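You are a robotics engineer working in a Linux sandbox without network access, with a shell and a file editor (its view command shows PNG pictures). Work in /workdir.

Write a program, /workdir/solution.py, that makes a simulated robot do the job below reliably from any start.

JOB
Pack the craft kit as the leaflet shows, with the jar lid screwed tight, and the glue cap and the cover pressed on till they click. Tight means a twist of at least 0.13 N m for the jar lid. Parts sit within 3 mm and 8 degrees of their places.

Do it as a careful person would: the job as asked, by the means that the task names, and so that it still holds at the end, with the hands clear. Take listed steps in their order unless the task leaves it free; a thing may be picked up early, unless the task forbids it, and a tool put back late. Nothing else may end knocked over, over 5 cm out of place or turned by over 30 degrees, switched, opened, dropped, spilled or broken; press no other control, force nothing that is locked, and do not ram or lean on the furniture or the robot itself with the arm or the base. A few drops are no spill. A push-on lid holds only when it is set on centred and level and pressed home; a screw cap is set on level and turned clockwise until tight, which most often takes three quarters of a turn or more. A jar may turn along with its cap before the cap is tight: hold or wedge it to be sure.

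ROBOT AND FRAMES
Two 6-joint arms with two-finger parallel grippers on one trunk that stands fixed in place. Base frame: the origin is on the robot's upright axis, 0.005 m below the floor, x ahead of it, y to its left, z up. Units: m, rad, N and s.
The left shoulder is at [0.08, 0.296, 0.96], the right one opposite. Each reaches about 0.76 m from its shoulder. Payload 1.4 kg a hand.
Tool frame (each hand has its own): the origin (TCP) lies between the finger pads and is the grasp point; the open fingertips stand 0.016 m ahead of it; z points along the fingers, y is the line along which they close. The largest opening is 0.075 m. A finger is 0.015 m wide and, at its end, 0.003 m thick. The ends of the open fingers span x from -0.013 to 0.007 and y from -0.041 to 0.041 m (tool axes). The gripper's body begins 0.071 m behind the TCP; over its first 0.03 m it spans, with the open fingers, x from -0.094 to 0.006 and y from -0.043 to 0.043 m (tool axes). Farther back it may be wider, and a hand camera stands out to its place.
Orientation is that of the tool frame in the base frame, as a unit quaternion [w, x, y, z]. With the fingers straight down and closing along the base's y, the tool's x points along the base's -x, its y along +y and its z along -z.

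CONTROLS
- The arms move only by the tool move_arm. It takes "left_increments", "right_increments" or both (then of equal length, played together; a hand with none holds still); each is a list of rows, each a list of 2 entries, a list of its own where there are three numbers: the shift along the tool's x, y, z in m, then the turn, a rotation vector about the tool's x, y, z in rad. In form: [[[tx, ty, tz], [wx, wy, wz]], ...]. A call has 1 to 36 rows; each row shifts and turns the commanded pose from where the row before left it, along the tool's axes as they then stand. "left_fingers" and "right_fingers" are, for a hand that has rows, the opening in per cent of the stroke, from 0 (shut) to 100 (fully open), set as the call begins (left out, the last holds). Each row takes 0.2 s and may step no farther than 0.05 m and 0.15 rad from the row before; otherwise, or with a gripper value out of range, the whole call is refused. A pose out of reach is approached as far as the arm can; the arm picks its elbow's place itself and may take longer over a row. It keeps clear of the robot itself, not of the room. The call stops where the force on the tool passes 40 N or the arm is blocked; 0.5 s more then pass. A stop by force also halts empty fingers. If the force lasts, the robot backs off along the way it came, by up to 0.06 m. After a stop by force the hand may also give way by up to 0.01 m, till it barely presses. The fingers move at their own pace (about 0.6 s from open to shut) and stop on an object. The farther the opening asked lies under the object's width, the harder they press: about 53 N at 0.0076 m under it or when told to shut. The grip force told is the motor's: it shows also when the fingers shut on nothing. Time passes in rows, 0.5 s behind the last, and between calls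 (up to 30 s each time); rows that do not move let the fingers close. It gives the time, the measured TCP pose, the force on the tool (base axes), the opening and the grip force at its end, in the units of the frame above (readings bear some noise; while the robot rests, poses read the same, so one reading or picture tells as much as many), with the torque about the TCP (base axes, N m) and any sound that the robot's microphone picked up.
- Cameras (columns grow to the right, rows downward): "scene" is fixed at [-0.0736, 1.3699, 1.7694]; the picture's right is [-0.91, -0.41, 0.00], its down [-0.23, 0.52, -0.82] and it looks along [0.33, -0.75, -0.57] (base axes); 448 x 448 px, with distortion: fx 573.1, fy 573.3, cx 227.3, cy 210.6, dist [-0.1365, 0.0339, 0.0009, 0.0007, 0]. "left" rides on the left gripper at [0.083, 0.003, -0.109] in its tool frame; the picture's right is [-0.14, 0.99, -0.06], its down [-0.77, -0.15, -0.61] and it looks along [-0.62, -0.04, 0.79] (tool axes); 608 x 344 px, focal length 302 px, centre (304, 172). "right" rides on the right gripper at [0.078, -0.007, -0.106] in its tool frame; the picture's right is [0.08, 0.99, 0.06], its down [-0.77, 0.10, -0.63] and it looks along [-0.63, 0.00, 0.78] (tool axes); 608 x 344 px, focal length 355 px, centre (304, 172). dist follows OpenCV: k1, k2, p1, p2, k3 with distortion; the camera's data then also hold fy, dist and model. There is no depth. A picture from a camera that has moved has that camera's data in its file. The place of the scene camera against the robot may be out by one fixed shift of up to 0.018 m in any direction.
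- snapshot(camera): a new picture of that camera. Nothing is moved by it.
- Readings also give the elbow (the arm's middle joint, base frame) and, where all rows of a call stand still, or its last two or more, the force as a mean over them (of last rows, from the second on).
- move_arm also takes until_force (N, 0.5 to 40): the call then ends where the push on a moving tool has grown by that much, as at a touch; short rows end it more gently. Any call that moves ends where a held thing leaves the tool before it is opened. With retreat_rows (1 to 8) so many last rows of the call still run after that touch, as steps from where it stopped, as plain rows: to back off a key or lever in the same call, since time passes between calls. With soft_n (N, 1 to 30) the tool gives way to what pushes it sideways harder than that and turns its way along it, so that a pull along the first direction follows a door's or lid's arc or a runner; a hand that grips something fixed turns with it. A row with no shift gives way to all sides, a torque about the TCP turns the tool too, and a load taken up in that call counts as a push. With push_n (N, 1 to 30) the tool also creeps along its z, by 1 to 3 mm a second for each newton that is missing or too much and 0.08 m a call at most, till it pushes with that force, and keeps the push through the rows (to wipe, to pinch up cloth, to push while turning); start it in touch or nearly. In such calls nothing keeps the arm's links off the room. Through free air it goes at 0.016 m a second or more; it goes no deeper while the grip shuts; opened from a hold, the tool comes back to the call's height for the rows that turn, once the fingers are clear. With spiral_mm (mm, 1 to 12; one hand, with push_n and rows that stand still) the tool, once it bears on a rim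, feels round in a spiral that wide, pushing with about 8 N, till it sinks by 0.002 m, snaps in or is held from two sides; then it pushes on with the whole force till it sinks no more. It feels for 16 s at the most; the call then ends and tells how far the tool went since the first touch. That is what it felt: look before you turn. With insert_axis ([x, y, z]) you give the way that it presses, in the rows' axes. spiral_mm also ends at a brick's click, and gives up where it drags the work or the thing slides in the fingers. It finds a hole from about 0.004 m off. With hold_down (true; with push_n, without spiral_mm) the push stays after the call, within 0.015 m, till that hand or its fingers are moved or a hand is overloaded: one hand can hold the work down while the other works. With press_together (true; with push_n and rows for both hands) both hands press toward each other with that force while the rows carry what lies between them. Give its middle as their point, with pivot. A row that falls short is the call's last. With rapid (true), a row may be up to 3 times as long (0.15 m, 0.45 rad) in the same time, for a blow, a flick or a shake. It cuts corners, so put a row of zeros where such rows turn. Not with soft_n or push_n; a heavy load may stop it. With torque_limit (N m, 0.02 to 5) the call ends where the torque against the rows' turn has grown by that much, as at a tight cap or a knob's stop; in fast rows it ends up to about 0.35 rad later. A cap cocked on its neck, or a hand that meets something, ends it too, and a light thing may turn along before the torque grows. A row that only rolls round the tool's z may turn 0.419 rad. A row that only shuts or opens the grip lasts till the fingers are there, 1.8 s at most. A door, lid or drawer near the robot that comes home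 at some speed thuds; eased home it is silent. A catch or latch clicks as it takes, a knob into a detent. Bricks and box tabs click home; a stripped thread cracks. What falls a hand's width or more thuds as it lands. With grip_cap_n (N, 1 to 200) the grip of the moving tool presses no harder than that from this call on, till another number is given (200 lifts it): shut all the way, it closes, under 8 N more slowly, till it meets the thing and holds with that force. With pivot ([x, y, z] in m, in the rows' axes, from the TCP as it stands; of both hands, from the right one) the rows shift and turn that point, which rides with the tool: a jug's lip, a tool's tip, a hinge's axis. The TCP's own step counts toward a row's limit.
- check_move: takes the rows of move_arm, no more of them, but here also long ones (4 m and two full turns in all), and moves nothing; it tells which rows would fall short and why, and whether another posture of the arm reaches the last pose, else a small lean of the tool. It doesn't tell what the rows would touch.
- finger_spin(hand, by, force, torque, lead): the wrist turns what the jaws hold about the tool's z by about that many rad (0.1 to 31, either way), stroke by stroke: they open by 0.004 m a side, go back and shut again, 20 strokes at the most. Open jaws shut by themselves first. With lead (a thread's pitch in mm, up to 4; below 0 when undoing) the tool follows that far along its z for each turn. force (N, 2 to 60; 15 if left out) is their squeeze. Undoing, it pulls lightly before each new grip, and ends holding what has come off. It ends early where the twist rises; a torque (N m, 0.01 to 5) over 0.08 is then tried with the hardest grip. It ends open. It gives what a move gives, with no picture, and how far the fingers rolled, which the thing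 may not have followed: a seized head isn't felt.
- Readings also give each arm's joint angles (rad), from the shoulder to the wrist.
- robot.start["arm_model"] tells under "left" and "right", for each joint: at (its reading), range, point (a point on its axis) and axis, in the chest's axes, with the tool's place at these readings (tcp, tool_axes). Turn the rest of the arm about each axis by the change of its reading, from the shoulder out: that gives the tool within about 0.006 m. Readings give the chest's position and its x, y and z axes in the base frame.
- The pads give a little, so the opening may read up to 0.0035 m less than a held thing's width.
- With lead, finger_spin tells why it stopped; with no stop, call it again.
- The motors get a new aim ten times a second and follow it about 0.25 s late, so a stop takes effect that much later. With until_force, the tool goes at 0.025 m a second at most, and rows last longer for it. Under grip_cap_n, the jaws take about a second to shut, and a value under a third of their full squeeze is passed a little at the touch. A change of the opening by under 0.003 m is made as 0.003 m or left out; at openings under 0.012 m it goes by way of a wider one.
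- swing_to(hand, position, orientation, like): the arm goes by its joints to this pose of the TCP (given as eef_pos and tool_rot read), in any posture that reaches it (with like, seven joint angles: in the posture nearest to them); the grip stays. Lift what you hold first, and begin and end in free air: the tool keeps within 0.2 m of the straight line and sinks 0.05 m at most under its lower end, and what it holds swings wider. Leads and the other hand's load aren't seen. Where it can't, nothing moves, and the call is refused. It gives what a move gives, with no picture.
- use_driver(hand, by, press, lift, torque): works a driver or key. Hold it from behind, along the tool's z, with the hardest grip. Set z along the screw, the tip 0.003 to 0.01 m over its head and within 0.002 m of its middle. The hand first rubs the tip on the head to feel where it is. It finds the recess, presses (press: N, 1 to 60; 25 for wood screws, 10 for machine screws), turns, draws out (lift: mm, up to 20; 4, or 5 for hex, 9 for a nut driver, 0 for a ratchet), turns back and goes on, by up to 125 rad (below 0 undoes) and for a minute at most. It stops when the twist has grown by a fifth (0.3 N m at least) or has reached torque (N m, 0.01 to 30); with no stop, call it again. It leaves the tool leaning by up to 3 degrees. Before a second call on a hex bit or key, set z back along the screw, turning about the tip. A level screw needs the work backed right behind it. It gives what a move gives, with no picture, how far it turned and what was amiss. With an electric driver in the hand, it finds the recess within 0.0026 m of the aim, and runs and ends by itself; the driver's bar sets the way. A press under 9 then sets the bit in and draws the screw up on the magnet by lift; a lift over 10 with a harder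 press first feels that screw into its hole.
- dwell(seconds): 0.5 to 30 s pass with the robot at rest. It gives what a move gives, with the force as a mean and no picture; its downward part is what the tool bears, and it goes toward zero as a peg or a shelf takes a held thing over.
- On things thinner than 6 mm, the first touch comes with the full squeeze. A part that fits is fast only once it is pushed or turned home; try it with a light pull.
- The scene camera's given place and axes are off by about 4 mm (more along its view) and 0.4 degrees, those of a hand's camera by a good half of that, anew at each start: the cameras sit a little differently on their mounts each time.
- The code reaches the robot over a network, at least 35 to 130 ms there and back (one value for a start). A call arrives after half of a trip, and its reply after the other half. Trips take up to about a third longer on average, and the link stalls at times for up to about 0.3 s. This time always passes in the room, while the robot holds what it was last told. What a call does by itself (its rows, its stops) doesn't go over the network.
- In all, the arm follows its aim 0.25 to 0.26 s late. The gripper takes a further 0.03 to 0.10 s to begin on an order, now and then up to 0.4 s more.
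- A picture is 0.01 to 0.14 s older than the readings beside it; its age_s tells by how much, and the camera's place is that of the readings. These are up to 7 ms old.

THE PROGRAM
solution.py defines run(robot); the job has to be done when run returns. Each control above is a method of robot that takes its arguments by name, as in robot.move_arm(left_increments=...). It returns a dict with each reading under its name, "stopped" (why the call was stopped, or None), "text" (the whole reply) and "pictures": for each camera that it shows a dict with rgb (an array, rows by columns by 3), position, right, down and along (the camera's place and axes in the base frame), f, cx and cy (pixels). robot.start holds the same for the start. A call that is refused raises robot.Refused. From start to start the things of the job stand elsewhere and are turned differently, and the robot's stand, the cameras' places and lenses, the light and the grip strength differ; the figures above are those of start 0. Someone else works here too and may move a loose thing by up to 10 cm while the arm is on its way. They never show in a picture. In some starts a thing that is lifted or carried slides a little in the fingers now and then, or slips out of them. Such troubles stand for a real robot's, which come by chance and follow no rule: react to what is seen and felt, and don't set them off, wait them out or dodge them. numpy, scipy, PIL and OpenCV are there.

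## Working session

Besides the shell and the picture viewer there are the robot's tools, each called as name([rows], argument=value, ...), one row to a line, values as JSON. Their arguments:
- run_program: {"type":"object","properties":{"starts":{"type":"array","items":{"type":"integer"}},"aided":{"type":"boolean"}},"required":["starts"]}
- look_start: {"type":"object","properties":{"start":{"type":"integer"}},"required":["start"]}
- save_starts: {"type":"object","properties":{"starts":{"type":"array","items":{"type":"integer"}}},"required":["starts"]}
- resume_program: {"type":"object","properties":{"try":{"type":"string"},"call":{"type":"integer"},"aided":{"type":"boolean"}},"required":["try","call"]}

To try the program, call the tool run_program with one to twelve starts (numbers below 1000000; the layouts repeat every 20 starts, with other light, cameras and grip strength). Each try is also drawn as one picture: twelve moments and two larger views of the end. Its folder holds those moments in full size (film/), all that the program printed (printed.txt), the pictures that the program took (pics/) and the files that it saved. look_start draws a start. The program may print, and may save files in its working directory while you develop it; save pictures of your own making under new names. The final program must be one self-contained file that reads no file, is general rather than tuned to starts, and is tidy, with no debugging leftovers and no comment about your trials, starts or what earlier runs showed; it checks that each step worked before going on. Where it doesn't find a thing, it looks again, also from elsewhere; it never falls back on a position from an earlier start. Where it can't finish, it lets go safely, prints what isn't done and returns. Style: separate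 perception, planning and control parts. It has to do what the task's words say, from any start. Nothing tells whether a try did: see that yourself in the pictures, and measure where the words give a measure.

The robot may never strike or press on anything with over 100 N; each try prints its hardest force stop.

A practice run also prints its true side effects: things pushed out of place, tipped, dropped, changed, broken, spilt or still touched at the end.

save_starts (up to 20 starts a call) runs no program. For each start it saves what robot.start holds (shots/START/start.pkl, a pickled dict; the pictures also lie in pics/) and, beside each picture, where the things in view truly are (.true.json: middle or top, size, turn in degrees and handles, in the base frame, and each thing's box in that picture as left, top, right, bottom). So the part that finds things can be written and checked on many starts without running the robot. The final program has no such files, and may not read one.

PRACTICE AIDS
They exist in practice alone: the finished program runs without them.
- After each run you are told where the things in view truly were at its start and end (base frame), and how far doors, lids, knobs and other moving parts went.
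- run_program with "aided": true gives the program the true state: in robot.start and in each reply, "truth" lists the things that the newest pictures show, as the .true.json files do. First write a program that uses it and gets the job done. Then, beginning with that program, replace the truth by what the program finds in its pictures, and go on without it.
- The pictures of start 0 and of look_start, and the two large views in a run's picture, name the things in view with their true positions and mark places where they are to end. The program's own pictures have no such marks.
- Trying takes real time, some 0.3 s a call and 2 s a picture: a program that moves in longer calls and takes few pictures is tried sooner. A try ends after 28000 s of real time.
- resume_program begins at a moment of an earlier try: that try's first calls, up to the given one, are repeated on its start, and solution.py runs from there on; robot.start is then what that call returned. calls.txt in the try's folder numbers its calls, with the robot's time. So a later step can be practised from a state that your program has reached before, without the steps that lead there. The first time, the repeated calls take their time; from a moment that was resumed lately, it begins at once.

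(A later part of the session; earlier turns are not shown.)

View /workdir/v/a.png

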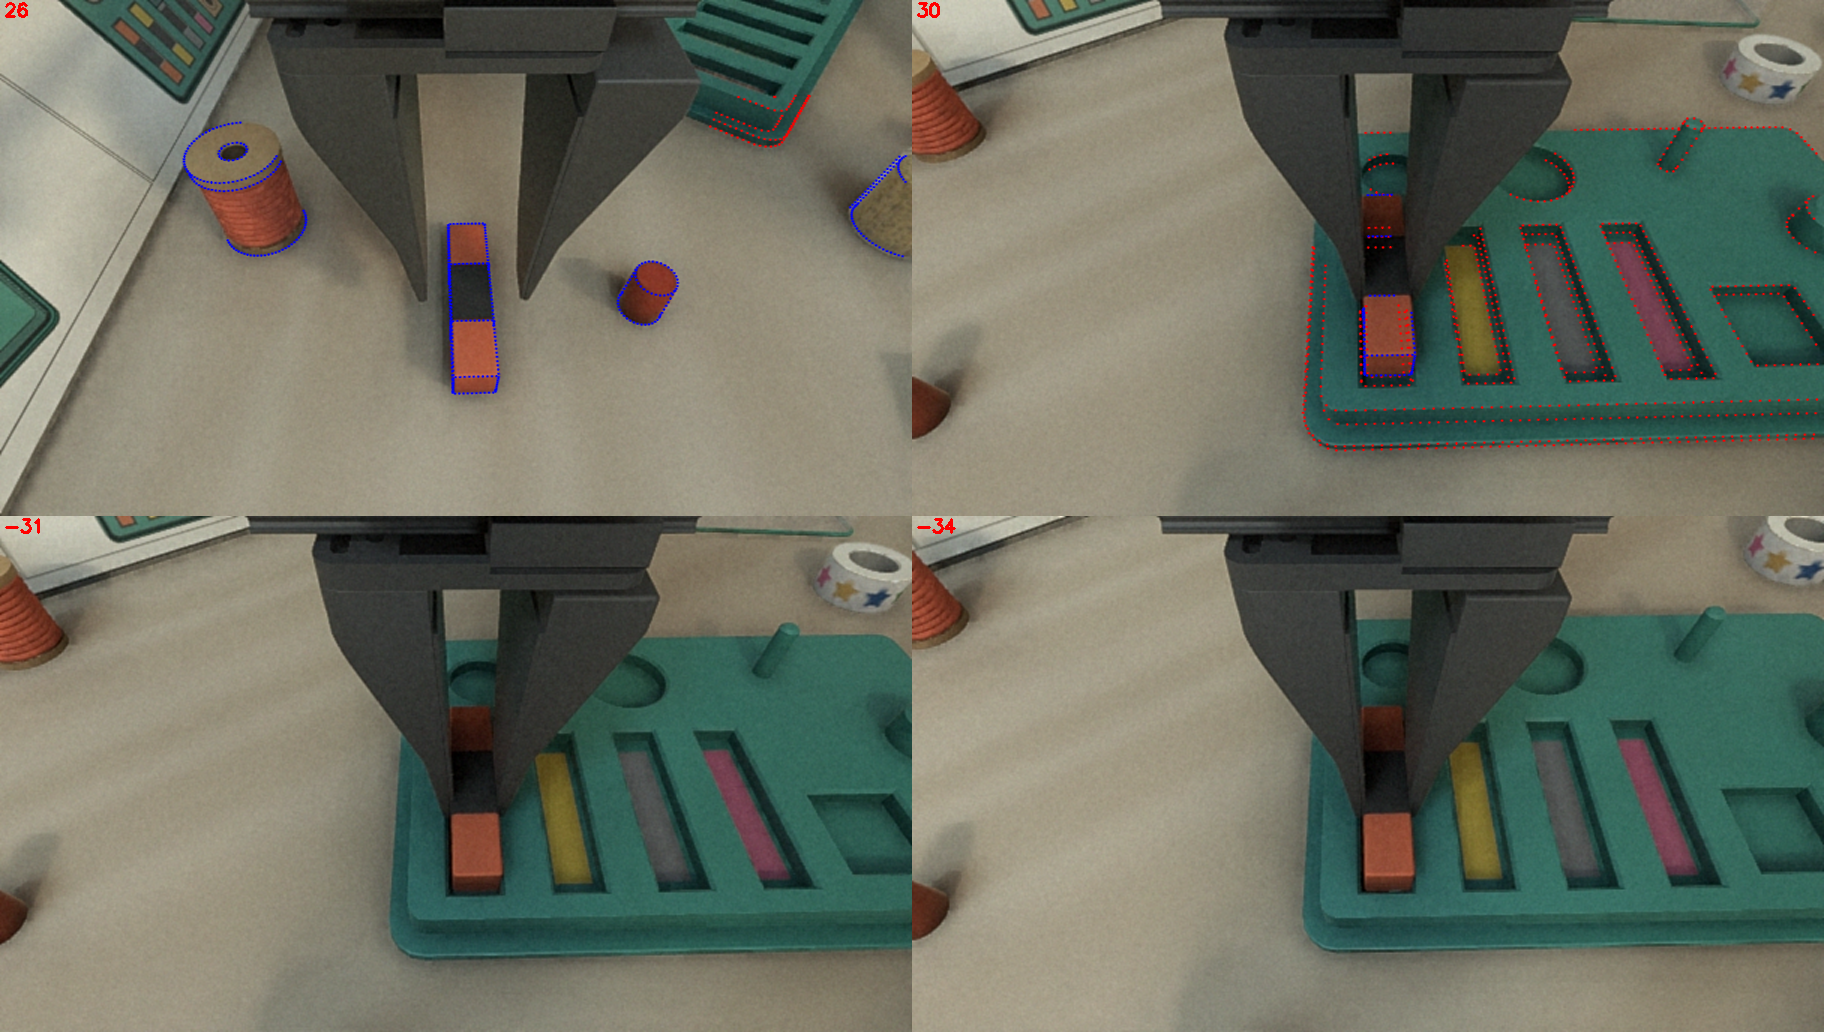

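```bash
cd /workdir && ls . src dev runs && wc -l src/*.py && cat src/s0_common.py src/s1_shapes.py
```

```text
.:
dev
pics
runs
shots
solution.py
src
start0
v

dev:
__pycache__
ba.pkl
ba.py
basefits.pkl
build.py
calib.pkl
cols.pkl
cols.py
crops.py
fing.py
fit_b.py
fit_c.py
fit_e.py
fit_f.py
fit_p.py
hand.py
hooks.py
kin.py
lay.py
layouts.pkl
leaf.py
ls.py
models.py
mont.py
ortho.py
ov.py
rect.py
show.py
side.py
t_find.py
t_plan.py
tips.py
vis.py
xlib.py
zoom.py

runs:
002_start1
004_start0
006_start17
006_start19
007_start20
008_start20
009_start21
010_start100
010_start101
010_start102
010_start103
010_start104
010_start105
010_start106
010_start107
010_start118
010_start119
011_start106

src:
s0_common.py
s1_shapes.py
s1b_kit.py
s2_track.py
s3_calib.py
s4_find.py
s5_plan.py
s6_control.py
  144 src/s0_common.py
  104 src/s1_shapes.py
  108 src/s1b_kit.py
  178 src/s2_track.py
  103 src/s3_calib.py
  221 src/s4_find.py
  387 src/s5_plan.py
  287 src/s6_control.py
 1532 total
"""Packs the craft kit: parts into the base, cap and lid on, cover on."""
import functools
import itertools
from typing import NamedTuple

import cv2
import numpy as np
from scipy.spatial import ConvexHull

# ======================================================================================
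# Geometry
# ======================================================================================

MM = 0.001
UP = np.array([0.0, 0.0, 1.0])
HANDS = ("left", "right")
FULL_OPENING = 0.075
TIP = 0.016


def rot(vector):
    return cv2.Rodrigues(np.array(vector, float))[0]


def rotvec(matrix):
    sine = np.array([matrix[2, 1] - matrix[1, 2], matrix[0, 2] - matrix[2, 0], matrix[1, 0] - matrix[0, 1]]) / 2
    return unit(sine) * np.arctan2(norm(sine), (np.trace(matrix[:3, :3]) - 1) / 2)


def frame(origin=(0, 0, 0), axes=np.eye(3)):
    pose = np.eye(4)
    pose[:3, :3], pose[:3, 3] = axes, origin
    return pose


def upright(x, y, z, yaw=0.0):
    return frame((x, y, z), rot(UP * yaw))


def inverse(pose):
    return frame(-pose[:3, 3] @ pose[:3, :3], pose[:3, :3].T)


def apply(pose, points):
    return np.asarray(points) @ pose[:3, :3].T + pose[:3, 3]


def shifted(pose, shift):
    return frame(pose[:3, 3] + shift, pose[:3, :3])


def nudged(pose, twist):
    """The pose after a shift and a turn about its own origin, both in outer axes."""
    return frame(pose[:3, 3] + twist[:3], rot(twist[3:]) @ pose[:3, :3])


def twist_between(start, end):
    return np.r_[end[:3, 3] - start[:3, 3], rotvec(end[:3, :3] @ start[:3, :3].T)]


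def yaw_of(pose):
    return np.arctan2(pose[1, 0], pose[0, 0])


def tilt_of(pose):
    return np.arccos(np.clip(pose[2, 2], -1, 1))


def wrap(angle, period=2 * np.pi):
    return (angle + period / 2) % period - period / 2


def norm(vectors):
    return np.linalg.norm(vectors, axis=-1)


def unit(vectors):
    return vectors / (norm(vectors)[..., None] + 1e-12)


def outline_distance(x, y, length, width, radius):
    """Signed distance to a rectangle with round corners that lies about the origin."""
    a, b = np.abs(x) - length / 2 + radius, np.abs(y) - width / 2 + radius
    return np.hypot(np.maximum(a, 0), np.maximum(b, 0)) + np.minimum(np.maximum(a, b), 0) - radius


def tool_reading(readings, hand):
    w, *vector = readings[hand + "_tool_rot"]
    vector = np.array(vector)
    return frame(readings[hand + "_eef_pos"], rot(unit(vector) * 2 * np.arctan2(norm(vector), w)))


# ======================================================================================
# Arm kinematics. Joints: yaw, shoulder, elbow, wrist pitch, wrist side, roll.
# ======================================================================================

INWARD = {"left": -1, "right": 1}
ROOT = {hand: np.array([0.06, -0.3 * INWARD[hand], 0.96]) for hand in HANDS}
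SHOULDER, UPPER_ARM, FOREARM, WRIST, HAND, TCP_OFFSET, ELBOW_ZERO = 0.02, 0.264, 0.2522, 0.0739, 0.1664, 0.044, 0.24
JOINT_LIMITS = np.array([[-1.6, -1.2, 0.12, -1.52, -1.45, -2.03], [1.6, 2.0, 2.7, 1.52, 1.45, 2.03]])


def turns(axis, angles):
    """Rotation matrices about the x, y or z axis (0, 1, 2) for an array of angles."""
    i, j = (axis + 1) % 3, (axis + 2) % 3
    result = np.zeros(np.shape(angles) + (3, 3))
    result[..., axis, axis] = 1
    result[..., i, i] = result[..., j, j] = np.cos(angles)
    result[..., j, i], result[..., i, j] = np.sin(angles), -np.sin(angles)
    return result


def frames(origins, axes):
    poses = np.zeros(axes.shape[:-2] + (4, 4))
    poses[..., :3, :3], poses[..., :3, 3], poses[..., 3, 3] = axes, origins, 1
    return poses


def forward(hand, joints):
    """Tool poses, and the places of shoulder, elbow and both wrist joints, for an array of postures."""
    yaw, shoulder, elbow, pitch, side, roll = np.moveaxis(joints, -1, 0)
    heading, pitch = turns(2, yaw), shoulder + elbow + ELBOW_ZERO + pitch
    chain = [ROOT[hand] + SHOULDER * heading[..., 0]]
    for length, angle in ((UPPER_ARM, shoulder), (FOREARM, shoulder + elbow), (WRIST, pitch)):
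        chain.append(chain[-1] + length * (heading @ turns(1, angle))[..., 2])
    axes = heading @ turns(1, pitch) @ turns(0, -side) @ turns(2, roll)
    return frames(chain[-1] + axes @ [TCP_OFFSET, 0, HAND], axes), np.stack(chain, -2)


def backward(hand, poses):
    """Postures for an array of tool poses; out of reach the elbow comes out straight."""
    wrist = poses[..., :3, 3] - poses[..., :3, :3] @ [TCP_OFFSET, 0, HAND] - ROOT[hand]
    yaw = np.arctan2(wrist[..., 1], wrist[..., 0])
    axes = turns(2, -yaw) @ poses[..., :3, :3]
    side = np.arcsin(np.clip(axes[..., 1, 2], -1, 1))
    pitch = np.arctan2(axes[..., 0, 2], axes[..., 2, 2]) % (2 * np.pi)
    out, up = norm(wrist[..., :2]) - SHOULDER - WRIST * np.sin(pitch), wrist[..., 2] - WRIST * np.cos(pitch)
    elbow = np.arccos(np.clip((out**2 + up**2 - UPPER_ARM**2 - FOREARM**2) / (2 * UPPER_ARM * FOREARM), -1, 1))
    shoulder = np.arctan2(out, up) - np.arctan2(FOREARM * np.sin(elbow), UPPER_ARM + FOREARM * np.cos(elbow))
    rest = turns(0, side) @ turns(1, -pitch) @ axes
    roll = np.arctan2(rest[..., 1, 0], rest[..., 0, 0])
    return np.stack([yaw, shoulder, elbow, pitch - shoulder - elbow - ELBOW_ZERO, side, roll], -1)


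# ======================================================================================
# The kit (nominal sizes in mm; one common scale is measured at run time)
# ======================================================================================


# How the colour changes toward the inside of an edge (r, g, b), and whether it is a thin line rather than a step.
ANY, DARKER, LIGHTER = (0, 0, 0, 0), (-0.6, -0.6, -0.5, 0), (0.6, 0.6, 0.5, 0)
REDDER, LESS_RED, GOLDEN, TEAL_LINE = (1, -1, -0.5, 0), (-1, 1, 0.5, 0), (1.2, 0.3, -2, 0), (-2, 1.2, 0.5, 1)


class Shape:
    """Edges of a rigid thing, with a height map that tells which of them it hides itself.

    An outline is (length, width, corner radius). Each row of marks is a point, a tangent and a contrast.
    """

    def __init__(self, outline, height, step=1.5):
        self.outline, self.height, self.step, self.cell = np.array(outline, float), height, step, step / 6
        self.marks, self.cones = np.zeros((0, 10)), []
        self.grid = np.meshgrid(*(np.arange(-s / 2 - 2, s / 2 + 2, self.cell) for s in outline[:2]),
                                indexing="ij", sparse=True)
        self.heights = np.full((self.grid[0].size, self.grid[1].size), -1e3, np.float32)
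        self.rim = self._outline(*outline, min(outline[1] / 5, 12))[0]
        self.hull = np.vstack([self.rim, self.rim + UP * height])

    @staticmethod
    def _outline(length, width, radius, step):
        points, tangents = [], []
        for side, (a, b) in enumerate([(length / 2, width / 2), (width / 2, length / 2)] * 2):
            y = (_spread(2 * (b - radius), step) - 0.5) * 2 * (b - radius)
            t = _spread(radius * np.pi / 2, step) * np.pi / 2
            arc = np.c_[a + radius * (np.cos(t) - 1), b + radius * (np.sin(t) - 1), 0 * t]
            turn = rot(UP * side * np.pi / 2).T
            points += [np.c_[a + 0 * y, y, 0 * y] @ turn, arc @ turn]
            tangents += [np.c_[0 * y, 1 + 0 * y, 0 * y] @ turn, np.c_[-np.sin(t), np.cos(t), 0 * t] @ turn]
        return np.vstack(points), np.vstack(tangents)

    def _distance(self, outline, at):
        return outline_distance(self.grid[0] - at[0], self.grid[1] - at[1], *outline)

    def lines(self, *corners):
        for a, b in itertools.pairwise(np.array(corners, float)):
            self.marks = np.vstack([self.marks, _line(a, b, _spread(norm(b - a), self.step), ANY)])
        return self

    def loops(self, outline, *levels, at=(0, 0), contrast=ANY):
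        points, tangents = self._outline(*outline, self.step)
        for z in levels:
            self.marks = np.vstack([self.marks, np.c_[points + [*at, z], tangents, [contrast] * len(points)]])
        return self

    def block(self, outline, low, high):
        self.heights[(self._distance(outline, (0, 0)) < -self.cell) & (self.heights < high)] = high
        if not outline[2]:
            for x, y in itertools.product((-outline[0] / 2, outline[0] / 2), (-outline[1] / 2, outline[1] / 2)):
                self.lines((x, y, low), (x, y, high))
        return self.loops(outline, low, high)

    def cone(self, r_low, low, r_high, high, at=(0, 0), contrast=ANY, opaque=True):
        self.cones.append((np.array(at, float), r_low, low, r_high, high, contrast))
        depth = -self._distance(disc(r_low), at) - self.cell
        top = low + (high - low) * np.minimum(depth / max(r_low - r_high, 1e-6), 1)
        self.heights = np.where((depth > 0) & opaque, np.maximum(top, self.heights), self.heights)
        return self

    def pocket(self, outline, floor, rim, at=(0, 0)):
        distance = self._distance(outline, at)
        self.heights = np.where(distance < self.cell, floor - 1, np.minimum(self.heights, rim + distance / 2))
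        return self.loops(outline, floor, rim, at=at)

    def edges(self, eye):
        """Marks of the edges and silhouettes that show from this eye point."""
        marks = [self.marks]
        for at, r_low, low, r_high, high, contrast in self.cones:
            away = eye[:2] - at
            cosine = (r_low + (r_high - r_low) * (eye[2] - low) / (high - low)) / (norm(away) + 1e-9)
            for side in (-1, 1) if abs(cosine) < 0.95 else ():
                out = rot(UP * side * np.arccos(cosine))[:2, :2] @ unit(away)
                a, b = (np.r_[at + r_low * out, low], np.r_[at + r_high * out, high])[::side]
                marks.append(_line(a, b, _spread(norm(np.cross(b - a, unit(eye - a))), self.step), contrast))
        marks = np.vstack(marks)
        return marks[self.shows(marks[:, :3], eye)]

    def shows(self, points, eye):
        steps = np.r_[0.7, 1.4, np.arange(2, 14), np.arange(14, 60, 3)]
        rays = points[:, None] + unit(eye - points)[:, None] * steps[:, None]
        i, j = (np.clip((rays[..., k] - self.grid[k].flat[0]) / self.cell + 0.5, 0, self.heights.shape[k] - 1)
                for k in (0, 1))
        return ((rays[..., 2] > self.heights[i.astype(int), j.astype(int)]) | (rays[..., 2] < 0)).all(1)


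def _spread(length, step):
    count = round(length / step)
    return (np.arange(count) + 0.5) / max(count, 1)


def _line(a, b, places, contrast):
    return np.r_[a, unit(b - a), contrast] + places[:, None] * np.r_[b - a, np.zeros(7)]


def disc(radius):
    return 2 * radius, 2 * radius, radius
```

```bash
cd /workdir && cat src/s1b_kit.py src/s2_track.py src/s3_calib.py
```

```text
def ring(radius, z, arc=None):
    """Points round the axis; with arc, only that many rad to each side of the x axis."""
    angles = np.linspace(-arc, arc, 4) if arc else np.arange(8) * np.pi / 4
    return np.c_[radius * np.cos(angles), radius * np.sin(angles), z + 0 * angles]


def spots(xs, ys, z):
    return np.array([(x, y, z) for x in xs for y in ys], float)


class Hold(NamedTuple):
    """A place to grip: the fingertips' height, the width, the direction across it (None: any), a handicap."""

    height: float
    width: float
    across: float | None = 0.0
    at: tuple = (0, 0)
    handicap: float = 0.0
    room: float = 16


class Part:
    """A kind of thing in the kit.

    period: the turn after which it looks the same (0 if round). seat: its place in the base.
    patches: (colour, points) that tell it from the others; a round part's x axis faces the camera.
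    squeeze: the grip force for it.
    """

    def __init__(self, name, shape, period, seat, holds, patches, squeeze=25):
        self.name, self.shape, self.period, self.holds, self.patches = name, shape, period, holds, patches
        self.seat, self.squeeze = np.array(seat, float), squeeze


def chalk(colour, x):
    shape = Shape((15, 66, 0), 15).block((14.7, 65.5, 0), 0.7, 14.7)
    for y in (-12.3, 12.3):
        shape.lines((-7.6, y, 1), (-7.6, y, 15), (7.6, y, 15), (7.6, y, 1))
    return Part(colour + " chalk", shape, np.pi, (x, -26, 10), [Hold(6, 15), Hold(6, 66, np.pi / 2, handicap=0.6)],
                [("black", ring(4, 15)), (colour, spots((-3, 3), (18, 28), 15)),
                 (colour, spots((-3, 3), (-18, -28), 15)), ("not black", ring(24, 7))], squeeze=15)


CHALKS = [chalk(colour, -92 + 33 * i) for i, colour in enumerate(("orange", "yellow", "grey", "pink"))]
STAMP = Part("stamp", Shape((30, 30, 0), 27).block((29.4, 29.4, 0), 1.6, 26.4).loops(disc(5.6), 27.4, contrast=DARKER),
             np.pi / 2, (45, -40, 10), [Hold(10, 30)], [("ink", ring(1.5, 27)), ("wood", ring(11, 27))])
SPOOL = Part("spool", Shape(disc(17), 42).cone(16.1, 4, 16.1, 38, contrast=REDDER).cone(17, 38, 17, 41.6)
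             .loops(disc(17), 0.1, 41.8).loops(disc(16.1), 4.2, contrast=REDDER)
             .loops(disc(17), 37.9, contrast=LESS_RED).loops(disc(5), 41.6, contrast=DARKER),
             0, (40, 41, 17), [Hold(20, 34)], [("yarn", ring(16, 22, 0.8)), ("pale wood", ring(11, 42)),
                                   ("not black", ring(16, 22, 0.8))])
ROLL = Part("sticker roll", Shape(disc(21), 20).cone(20.9, 0, 20.9, 19.9).loops(disc(20.9), 0.1, 19.9)
            .pocket(disc(12.3), 1, 19.4),
            0, (84, -1, 17), [Hold(5, 42)], [("white", ring(16.5, 20)), ("shade", ring(4, 20))])
BOTTLE = Part("glue bottle", Shape(disc(13), 60).cone(13.1, 0, 13.1, 39).cone(13.1, 39, 11, 43.6)
              .cone(5.6, 45, 5.6, 50).cone(5.6, 50, 2.1, 60).loops(disc(13.1), 1)
              .loops(disc(13.1), 10.7, contrast=DARKER).loops(disc(13.1), 15.6, contrast=LIGHTER)
              .loops(disc(11), 43.6).loops(disc(5.6), 44.8).loops(disc(2.1), 60),
              0, (-85, 40, 10), [Hold(20, 26)], [("blue", ring(13, 13, 0.8)), ("label", ring(13, 37, 0.8)),
                                     ("white", ring(8, 45))], squeeze=15)
JAR = Part("glitter jar", Shape(disc(18), 43).cone(17.9, 0, 17.9, 32, opaque=False)
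           .cone(16.8, 2, 16.8, 30.6, contrast=GOLDEN).loops(disc(16.8), 2.4, 30.6, contrast=GOLDEN)
           .loops(disc(15.4), 43),
           0, (-22, 40, 10), [Hold(16, 36)], [("glitter", ring(11, 30.6)), ("dim glitter", ring(16.8, 16, 0.8)),
                                  ("clear", ring(-15.4, 38, 0.6))])
CAP = Part("glue cap", Shape(disc(8.8), 20).cone(8.3, 0, 7.5, 19.8).loops(disc(8.3), 0.4).loops(disc(7.5), 19.8),
           0, (-85, 40, 54), [Hold(5, 17)], [("red", ring(3, 20)), ("red", ring(8, 10, 0.5)),
                                 ("not red", np.vstack([spots([0], (-16, 16), 10), (-15, 0, 20), (15, 0, 0)]))])
LID = Part("jar lid", Shape(disc(18.5), 11).cone(18.4, 0, 18.4, 10.7).loops(disc(18.4), 0.8).loops(disc(18.2), 10.7),
           0, (-22, 40, 44), [Hold(2.5, 37)], [("black", ring(13, 11)), ("not black", ring(29, 5))])
COVER = Part("cover", Shape((234.6, 144.3, 10), 101.5, 2.5).block((68.6, 15.3, 0), 81, 99.6)
             .loops((231.9, 141.7, 9), 1.3, contrast=TEAL_LINE),
             np.pi, (0, 0, 4.5), [Hold(85, 16, np.pi / 2), Hold(85, 70, handicap=0.7)],
             [("teal", ring(4, 99)), ("teal", spots((-29, -15, 15, 29), [0], 99)),
                                      ("not teal", spots((-50, 0, 50), (-30, 30), 92))], squeeze=45)
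PARTS = CHALKS + [STAMP, SPOOL, ROLL, BOTTLE, JAR, CAP, LID, COVER]


def base_shape():
    shape = Shape((240, 150, 12.5), 41, 3).block((240, 150, 12.5), 0, 4.5).block((226.4, 136.2, 6.5), 4.5, 17)
    for part in CHALKS + [STAMP, BOTTLE, JAR]:
        shape.pocket(part.shape.outline + [1.6, 1.6, 0 if part.period else 0.8], 10, 15.8, part.seat[:2])
    for part in CHALKS:
        shape.loops((12.2, 56.4, 0), 10, at=part.seat[:2])
    for part, radius, top in ((SPOOL, 3.8, 40), (ROLL, 11.3, 28.2)):
        shape.cone(radius, 17, radius, top, part.seat[:2]).loops(disc(radius), 17, top, at=part.seat[:2])
    return shape


BASE = Part("base", base_shape(), 2 * np.pi, (0, 0, 0),
            [Hold(20, 22.6, None, (84, -1))] + [Hold(11.5, 16.4, 0, (x, -26), 0.2, 13) for x in (-9.5, -75.5)], [], 45)
FINGERTIP = [(-26.8, 0, -10), (-6.6, 0, 16), (5.3, 0, 16), (5.3, 2.7, 16), (5.3, 7.8, -12)]

# Colours as (middle, spread) of the tones that View.tones gives.
TABLE_TONE = (0.07, -0.18, 5.0)
PALETTE = {
    "teal": ((-0.75, 0.12, -0.33), (0.19, 0.16, 0.35)), "black": ((-0.03, 0.14, -1.1), (0.08, 0.13, 0.23)),
    "orange": ((0.55, -0.3, -0.26), (0.11, 0.19, 0.25)), "yellow": ((0.08, -0.78, -0.13), (0.09, 0.22, 0.25)),
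    "grey": ((-0.08, 0.22, -0.2), (0.05, 0.08, 0.2)), "pink": ((0.5, 0.45, -0.11), (0.13, 0.13, 0.22)),
    "ink": ((0.02, 0.0, -1.0), (0.12, 0.18, 0.24)), "wood": ((0.11, -0.15, -0.12), (0.06, 0.1, 0.18)),
    "yarn": ((0.65, -0.17, -0.56), (0.12, 0.23, 0.35)), "pale wood": ((0.11, -0.11, -0.03), (0.06, 0.1, 0.2)),
    "white": ((-0.06, 0.14, 0.18), (0.04, 0.07, 0.18)), "shade": ((-0.04, 0.08, -1.05), (0.08, 0.13, 0.38)),
    "blue": ((-0.1, 0.3, -0.85), (0.15, 0.2, 0.33)), "label": ((-0.02, 0.05, -0.02), (0.05, 0.09, 0.27)),
    "red": ((0.83, -0.06, -0.77), (0.18, 0.32, 0.4)), "clear": ((-0.03, 0.1, 0.09), (0.04, 0.06, 0.17)),
    "glitter": ((0.04, -0.1, -0.09), (0.045, 0.085, 0.17)), "dim glitter": ((0.05, -0.07, -0.39), (0.045, 0.09, 0.25)),
}


# ======================================================================================
# Perception
# ======================================================================================


class View:
    """A picture of a hand camera, with the arm's readings at that moment."""

    FINGER = [(6, 0, 16), (-6, 0, 16), (6, 2, 16), (7, 9, -14), (8, 28, -55), (8, 28, -70), (-72, 0, -62)]
    PALM = list(itertools.product((8, -94), (-66, 66), (-62, -90)))

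    def __init__(self, picture, readings, hand):
        reading = tool_reading(readings, hand)
        self.hand, self.joints, self.opening = hand, backward(hand, reading), readings[hand + "_opening"]
        self.focal, self.centre = picture["f"], np.array([picture["cx"], picture["cy"]]) - 0.5
        u, _, v = np.linalg.svd(np.array([picture["right"], picture["down"], picture["along"]]).T)
        self.given_mount = inverse(reading) @ frame(picture["position"], u @ v)
        self.image = cv2.GaussianBlur(np.asarray(picture["rgb"], np.float32), (0, 0), 0.6)
        self.place(reading, self.given_mount)

    def place(self, tool, mount):
        """Sets where the tool and the camera truly are, and masks the gripper out."""
        self.tool, self.camera = tool, tool @ mount
        self.free = np.ones(self.image.shape[:2], np.uint8)
        finger = np.array(self.FINGER) * MM + [0, self.opening / 2, 0]
        for side in (-1, 1):
            self.blank(self.free, apply(tool, finger[[0, 1, 2, 3, 6]] * [1, side, 1]), 4)
            self.blank(self.free, apply(tool, finger[[1, 3, 4, 5, 6]] * [1, side, 1]), 5)
        self.blank(self.free, apply(tool, np.array(self.PALM) * MM), 12)

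    def pixels(self, points):
        local = (points - self.camera[:3, 3]) @ self.camera[:3, :3]
        return local[..., :2] * (self.focal / np.maximum(local[..., 2:], 0.002)) + self.centre

    def blank(self, mask, points, margin):
        polygon = cv2.convexHull(np.clip(self.pixels(points), -2e4, 2e4).round().astype(np.int32))
        cv2.fillConvexPoly(mask, polygon, 0)
        cv2.polylines(mask, [polygon], True, 0, 2 * margin)

    def mask_without(self, hulls):
        mask = self.free.copy()
        for hull in hulls:
            self.blank(mask, hull, 3)
        return mask

    def within(self, pixels, mask):
        height, width = mask.shape
        x, y = pixels[..., 0] + 0.5, pixels[..., 1] + 0.5
        inside = (x > 4) & (x < width - 4) & (y > 4) & (y < height - 4)
        return inside & (mask[(y * inside).astype(int), (x * inside).astype(int)] > 0)

    def edge_pixels(self, points, tangents):
        pixels = self.pixels(points)
        along = unit(self.pixels(points + 1e-4 * tangents) - pixels)
        return pixels, along[..., ::-1] * [1, -1]

    def nearest_edges(self, pixels, normals, contrasts, spread):
        """For each pixel: the offset of the likeliest edge along its normal, and a weight."""
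        reach = max(2.5, np.ceil(2.5 * spread)) + 3
        offsets = np.arange(-reach, reach + 0.1, 0.5)
        line = pixels[:, None] + offsets[:, None] * normals[:, None]
        own = sum(sample(self.image, line + k * normals[:, None, ::-1] * [1, -1]) for k in (-0.7, 0.7)) / 2
        profile, count = own.copy(), np.ones(len(own))
        for k in (-2, -1, 1, 2):
            alike = (norm(np.roll(pixels, k, 0) - pixels) < 9) & ((np.roll(normals, k, 0) * normals).sum(1) > 0.8)
            profile[alike] += np.roll(own, k, 0)[alike]
            count += alike
        profile /= count[:, None, None]
        tinted = np.einsum("npc,nc->np", profile, contrasts[:, :3])
        slope = np.select([contrasts[:, 3:] > 0, contrasts.any(1, keepdims=True)],
                          [tinted[:, 6:-6] - np.maximum(tinted[:, :-12], tinted[:, 12:]),
                           tinted[:, 7:-5] - tinted[:, 5:-7]], norm(profile[:, 7:-5] - profile[:, 5:-7]))
        before, here, after, offsets = slope[:, :-2], np.maximum(slope[:, 1:-1], 0), slope[:, 2:], offsets[7:-7]
        score = here / (here + 5) * np.exp(-0.5 * (offsets / spread) ** 2) * ((here >= before) & (here > after))
        best = np.arange(len(pixels)), score.argmax(1)
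        curve = np.minimum(before[best] - 2 * here[best] + after[best], -1e-6)
        return offsets[best[1]] + np.clip(0.25 * (before[best] - after[best]) / curve, -0.5, 0.5), score[best]

    def edge_field(self):
        """Edge strength and direction per pixel, as a vector of the doubled angle."""
        gx, gy = cv2.Sobel(self.image, -1, 1, 0) / 8, cv2.Sobel(self.image, -1, 0, 1) / 8
        xx, xy, yy = (np.einsum("ijc,ijc->ij", a, b) for a, b in ((gx, gx), (gx, gy), (gy, gy)))
        return cv2.GaussianBlur(np.dstack([xx - yy, 2 * xy]) * (self.free / (xx + yy + 16))[..., None], (0, 0), 1.5)

    def tones(self):
        """Per pixel: log red over green, log blue over green and log brightness, less those of the table."""
        logs = np.log(self.image + 8)
        tones = np.dstack([logs[..., 0] - logs[..., 1], logs[..., 2] - logs[..., 1], np.log(self.image.mean(2) + 8)])
        table = tones[(self.free > 0) & (np.abs(tones - TABLE_TONE) < [0.16, 0.28, 0.55]).all(2)][::7]
        return tones - np.median(np.vstack([table, [TABLE_TONE] * 300]), 0).astype(np.float32)

    def likeness(self, colour, pixels):
        """From 0 to 1: how well the pixels match a colour of the palette, or with "not", fail to."""
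        middle, spread = PALETTE[colour.removeprefix("not ")]
        match = 1 / (1 + (np.square((sample(self.tones, pixels) - middle) / spread).sum(-1) / 7) ** 3)
        return 1 - match if colour.startswith("not ") else match


def sample(image, pixels):
    """Bilinear samples at an array of pixels."""
    count = pixels.size // 2
    grid = np.zeros((count // 256 + 1, 256, 2), np.float32)
    grid.reshape(-1, 2)[:count] = pixels.reshape(-1, 2)
    values = cv2.remap(image, grid, None, cv2.INTER_LINEAR, borderMode=cv2.BORDER_REPLICATE)
    return values.reshape(-1, *image.shape[2:])[:count].reshape(pixels.shape[:-1] + image.shape[2:])


def doubled(normals):
    return np.stack([normals[..., 0] ** 2 - normals[..., 1] ** 2, 2 * normals[..., 0] * normals[..., 1]], -1)


class Fit:
    """Fits a shape's edges to a picture, starting from a guess.

    leeway holds the standard deviations of the guess: three shifts and three turns along the given axes.
    """

    def __init__(self, view, shape, size, guess, leeway, hidden_by=(), search=0, spread=3, axes=np.eye(3)):
        self.view, self.shape, self.size, self.guess = view, shape, size, guess
        self.stiffness = np.kron(np.eye(2), axes) @ np.diag(1 / np.square(leeway)) @ np.kron(np.eye(2), axes.T)
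        self.mask = view.mask_without(hidden_by)
        self.pose, self.quality, self.count, self.share = guess, 0.0, 0, 0.0
        self.covariance = np.linalg.inv(self.stiffness)
        for start in [guess] + (self._seeds(search) if search else []):
            self._refine(start, spread)

    def _edges(self, pose):
        marks = self.shape.edges(apply(inverse(pose), self.view.camera[:3, 3]) / self.size)
        keep = self.view.within(self.view.pixels(apply(pose, marks[:, :3] * self.size)), self.mask)
        return marks[keep], keep.sum() / max(len(keep), 1)

    def _rows(self, pose, marks):
        """Pixels and normals of the edges, and how a twist of the shape moves them along the normals."""
        view, points = self.view, apply(pose, marks[:, :3] * self.size)
        pixels, normals = view.edge_pixels(points, marks[:, 3:6] @ pose[:3, :3].T)
        depth = (points - view.camera[:3, 3]) @ view.camera[:3, 2:3]
        push = np.c_[normals * view.focal, -(normals * (pixels - view.centre)).sum(1)] / depth @ view.camera[:3, :3].T
        return pixels, normals, np.c_[push, np.cross(points - pose[:3, 3], push)]

    def _seeds(self, search):
        """Poses near the guess at which the edges, slid over the picture, match best."""
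        marks, found = self._edges(self.guess)[0], []
        if len(marks) < 12:
            return []
        marks = marks[::len(marks) // 200 + 1]
        steps = np.arange(-search, search + 1, 2.0)
        slides = np.stack(np.meshgrid(steps, steps), -1).reshape(-1, 2)
        turn_step = 4 / max(np.abs(self._rows(self.guess, marks)[2][:, 5]).max(), 1e-6)
        turn_count = min(int(2 / np.sqrt(self.stiffness[5, 5]) / turn_step), 4)
        for k in range(-turn_count, turn_count + 1):
            pose = nudged(self.guess, np.r_[0, 0, 0, UP * k * turn_step])
            pixels, normals, rows = self._rows(pose, marks)
            score = np.einsum("spk,pk->s", sample(self.view.edge_field, pixels + slides[:, None]), doubled(normals))
            grid = score.reshape(len(steps), -1)
            solver = np.linalg.solve(rows.T @ rows + 4 * self.stiffness, rows.T)
            found += [(score[i], pose, solver @ (normals @ slides[i]))
                      for i in np.flatnonzero((grid == cv2.dilate(grid, np.ones((3, 3)))) & (grid > 0.6 * grid.max()))]
        return [nudged(pose, twist) for _, pose, twist in sorted(found, key=lambda f: -f[0])[:3]]

    def _refine(self, pose, spread):
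        for spreads in ((spread, spread, 2, 2), (1.5, 1.2, 1, 1, 1)):
            marks, share = self._edges(pose)
            if len(marks) < 12:
                return
            for s in spreads:
                pixels, normals, rows = self._rows(pose, marks)
                offsets, weights = self.view.nearest_edges(pixels, normals, marks[:, 6:], s)
                weighted = rows.T * weights / (s * s * (0.5 + len(marks) / 200))
                covariance = np.linalg.inv(weighted @ rows + self.stiffness)
                pull = weighted @ offsets + self.stiffness @ twist_between(pose, self.guess)
                pose = nudged(pose, covariance @ pull)
        if weights.sum() / (len(marks) + 15) > self.quality * self.count / (self.count + 15):
            self.pose, self.quality, self.count, self.share = pose, weights.mean(), len(marks), share
            self.covariance = covariance


class Calibration:
    """Kalman filter over the arms' errors, the kit's scale and the base's pose, fed with sightings of the base."""

    ARM = {"left": slice(0, 12), "right": slice(12, 24)}  # joint offsets, sag per lever, camera turn
    TRUNK, BASE, SCALE = slice(24, 30), slice(30, 34), 34
    CHEST = frame((0, 0, 0.96))
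    PLAY = np.diag(np.square([0.001, 0.0012, 0.001, 0.003, 0.003, 0.003]))

    def __init__(self):
        arm = [0] * 6 + [0.01, 0.01, 0.05] + [0] * 3
        arm_spread = [0.012] * 3 + [0.04, 0.03, 0.03] + [0.015, 0.015, 0.05] + [0.003] * 3
        self.state = np.array(2 * arm + [0, 0, 0, 0, -0.01, 0] + [0.5, 0, 0.74, 0] + [0.97])
        self.covariance = np.diag(np.square(2 * arm_spread + [0.01, 0.004, 0.003, 0.006, 0.01, 0.003] +
                                            [1, 1, 0.015, 3] + [0.03]))
        self.mounts = {}

    @property
    def base(self):
        return upright(*self.state[self.BASE])

    @property
    def table(self):
        return self.state[self.BASE][2]

    @property
    def size(self):
        """Metres per nominal millimetre of the kit."""
        return self.state[self.SCALE] * MM

    def _trunk(self, state):
        return nudged(self.CHEST, state[self.TRUNK]) @ inverse(self.CHEST)

    def _joint_errors(self, hand, joints, state):
        arm = state[self.ARM[hand]]
        tool, chain = forward(hand, joints)
        middle = tool[..., :3, 3] + tool[..., :3, :3] @ [-0.03, 0, -0.12]
        levers = ((middle[..., None, :] - chain[..., :3, :]) * turns(2, joints[..., 0])[..., None, :, 0]).sum(-1)
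        return arm[:6] + (levers * arm[6:9]) @ np.eye(6)[1:4]

    def tool_at(self, hand, joints, state=None):
        """Where the tool truly is at these joint readings."""
        state = self.state if state is None else state
        return self._trunk(state) @ forward(hand, joints + self._joint_errors(hand, joints, state))[0]

    def joints_for(self, hand, poses):
        """The joint readings at which the tool truly is at these poses."""
        joints = backward(hand, inverse(self._trunk(self.state)) @ poses)
        readings = joints - self._joint_errors(hand, joints - self.state[self.ARM[hand]][:6], self.state)
        readings[..., 2] *= joints[..., 2] > 0
        return readings

    def _rig(self, view, state):
        mount = frame(axes=rot(state[self.ARM[view.hand]][9:])) @ self.mounts.get(view.hand, view.given_mount)
        return self.tool_at(view.hand, view.joints, state), mount

    def place(self, view):
        view.place(*self._rig(view, self.state))
        return view

    def see_fingers(self, view):
        """Measures where the camera sits against the fingertips."""
        fingers = Shape(disc(1), 0, 1.0)
        for side in (-1, 1):
            fingers.lines(*((np.array(FINGERTIP) + [0, view.opening / 2 / MM, 0]) * [1, side, 1]))
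        view.place(np.eye(4), view.given_mount)
        view.free[:] = 1
        fit = Fit(view, fingers, MM, np.eye(4), [0.003] * 3 + [1e-5] * 3, search=18)
        if fit.quality > 0.55:
            self.mounts[view.hand] = inverse(fit.pose) @ view.given_mount

    def loosen_base(self, spread, pose=None):
        """Allows for the base having moved by about this much, to the pose if one is given."""
        index = self.BASE.start + np.array([0, 1, 3])
        if pose is not None:
            self.state[index] = pose[0, 3], pose[1, 3], yaw_of(pose)
        self.covariance[index, index] += np.square([spread, spread, 8 * spread])

    def see_base(self, view, fit, gate=60):
        """Takes a sighting in, unless it is at odds with what is known."""
        seen = inverse(view.camera) @ fit.pose

        def miss(state):
            tool, mount = self._rig(view, state)
            scaled = frame(seen[:3, 3] * state[self.SCALE] * MM / fit.size, seen[:3, :3])
            return twist_between(upright(*state[self.BASE]), tool @ mount @ scaled)

        lever = np.eye(6)
        lever[:3, 3:] = np.cross(np.eye(3), fit.pose[:3, 3] - view.camera[:3, 3]).T
        noise, state = fit.covariance + lever @ self.PLAY @ lever.T, self.state
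        for _ in range(2):
            here = miss(state)
            slope = np.array([miss(state + step) - here for step in 1e-4 * np.eye(len(state))]).T / 1e-4
            surprise = -here - slope @ (self.state - state)
            weight = np.linalg.inv(slope @ self.covariance @ slope.T + noise)
            gain = self.covariance @ slope.T @ weight
            state = self.state + gain @ surprise
        if surprise @ weight @ surprise > gate:
            return False
        covariance = self.covariance - gain @ slope @ self.covariance
        self.state, self.covariance = state, (covariance + covariance.T) / 2
        return True
```

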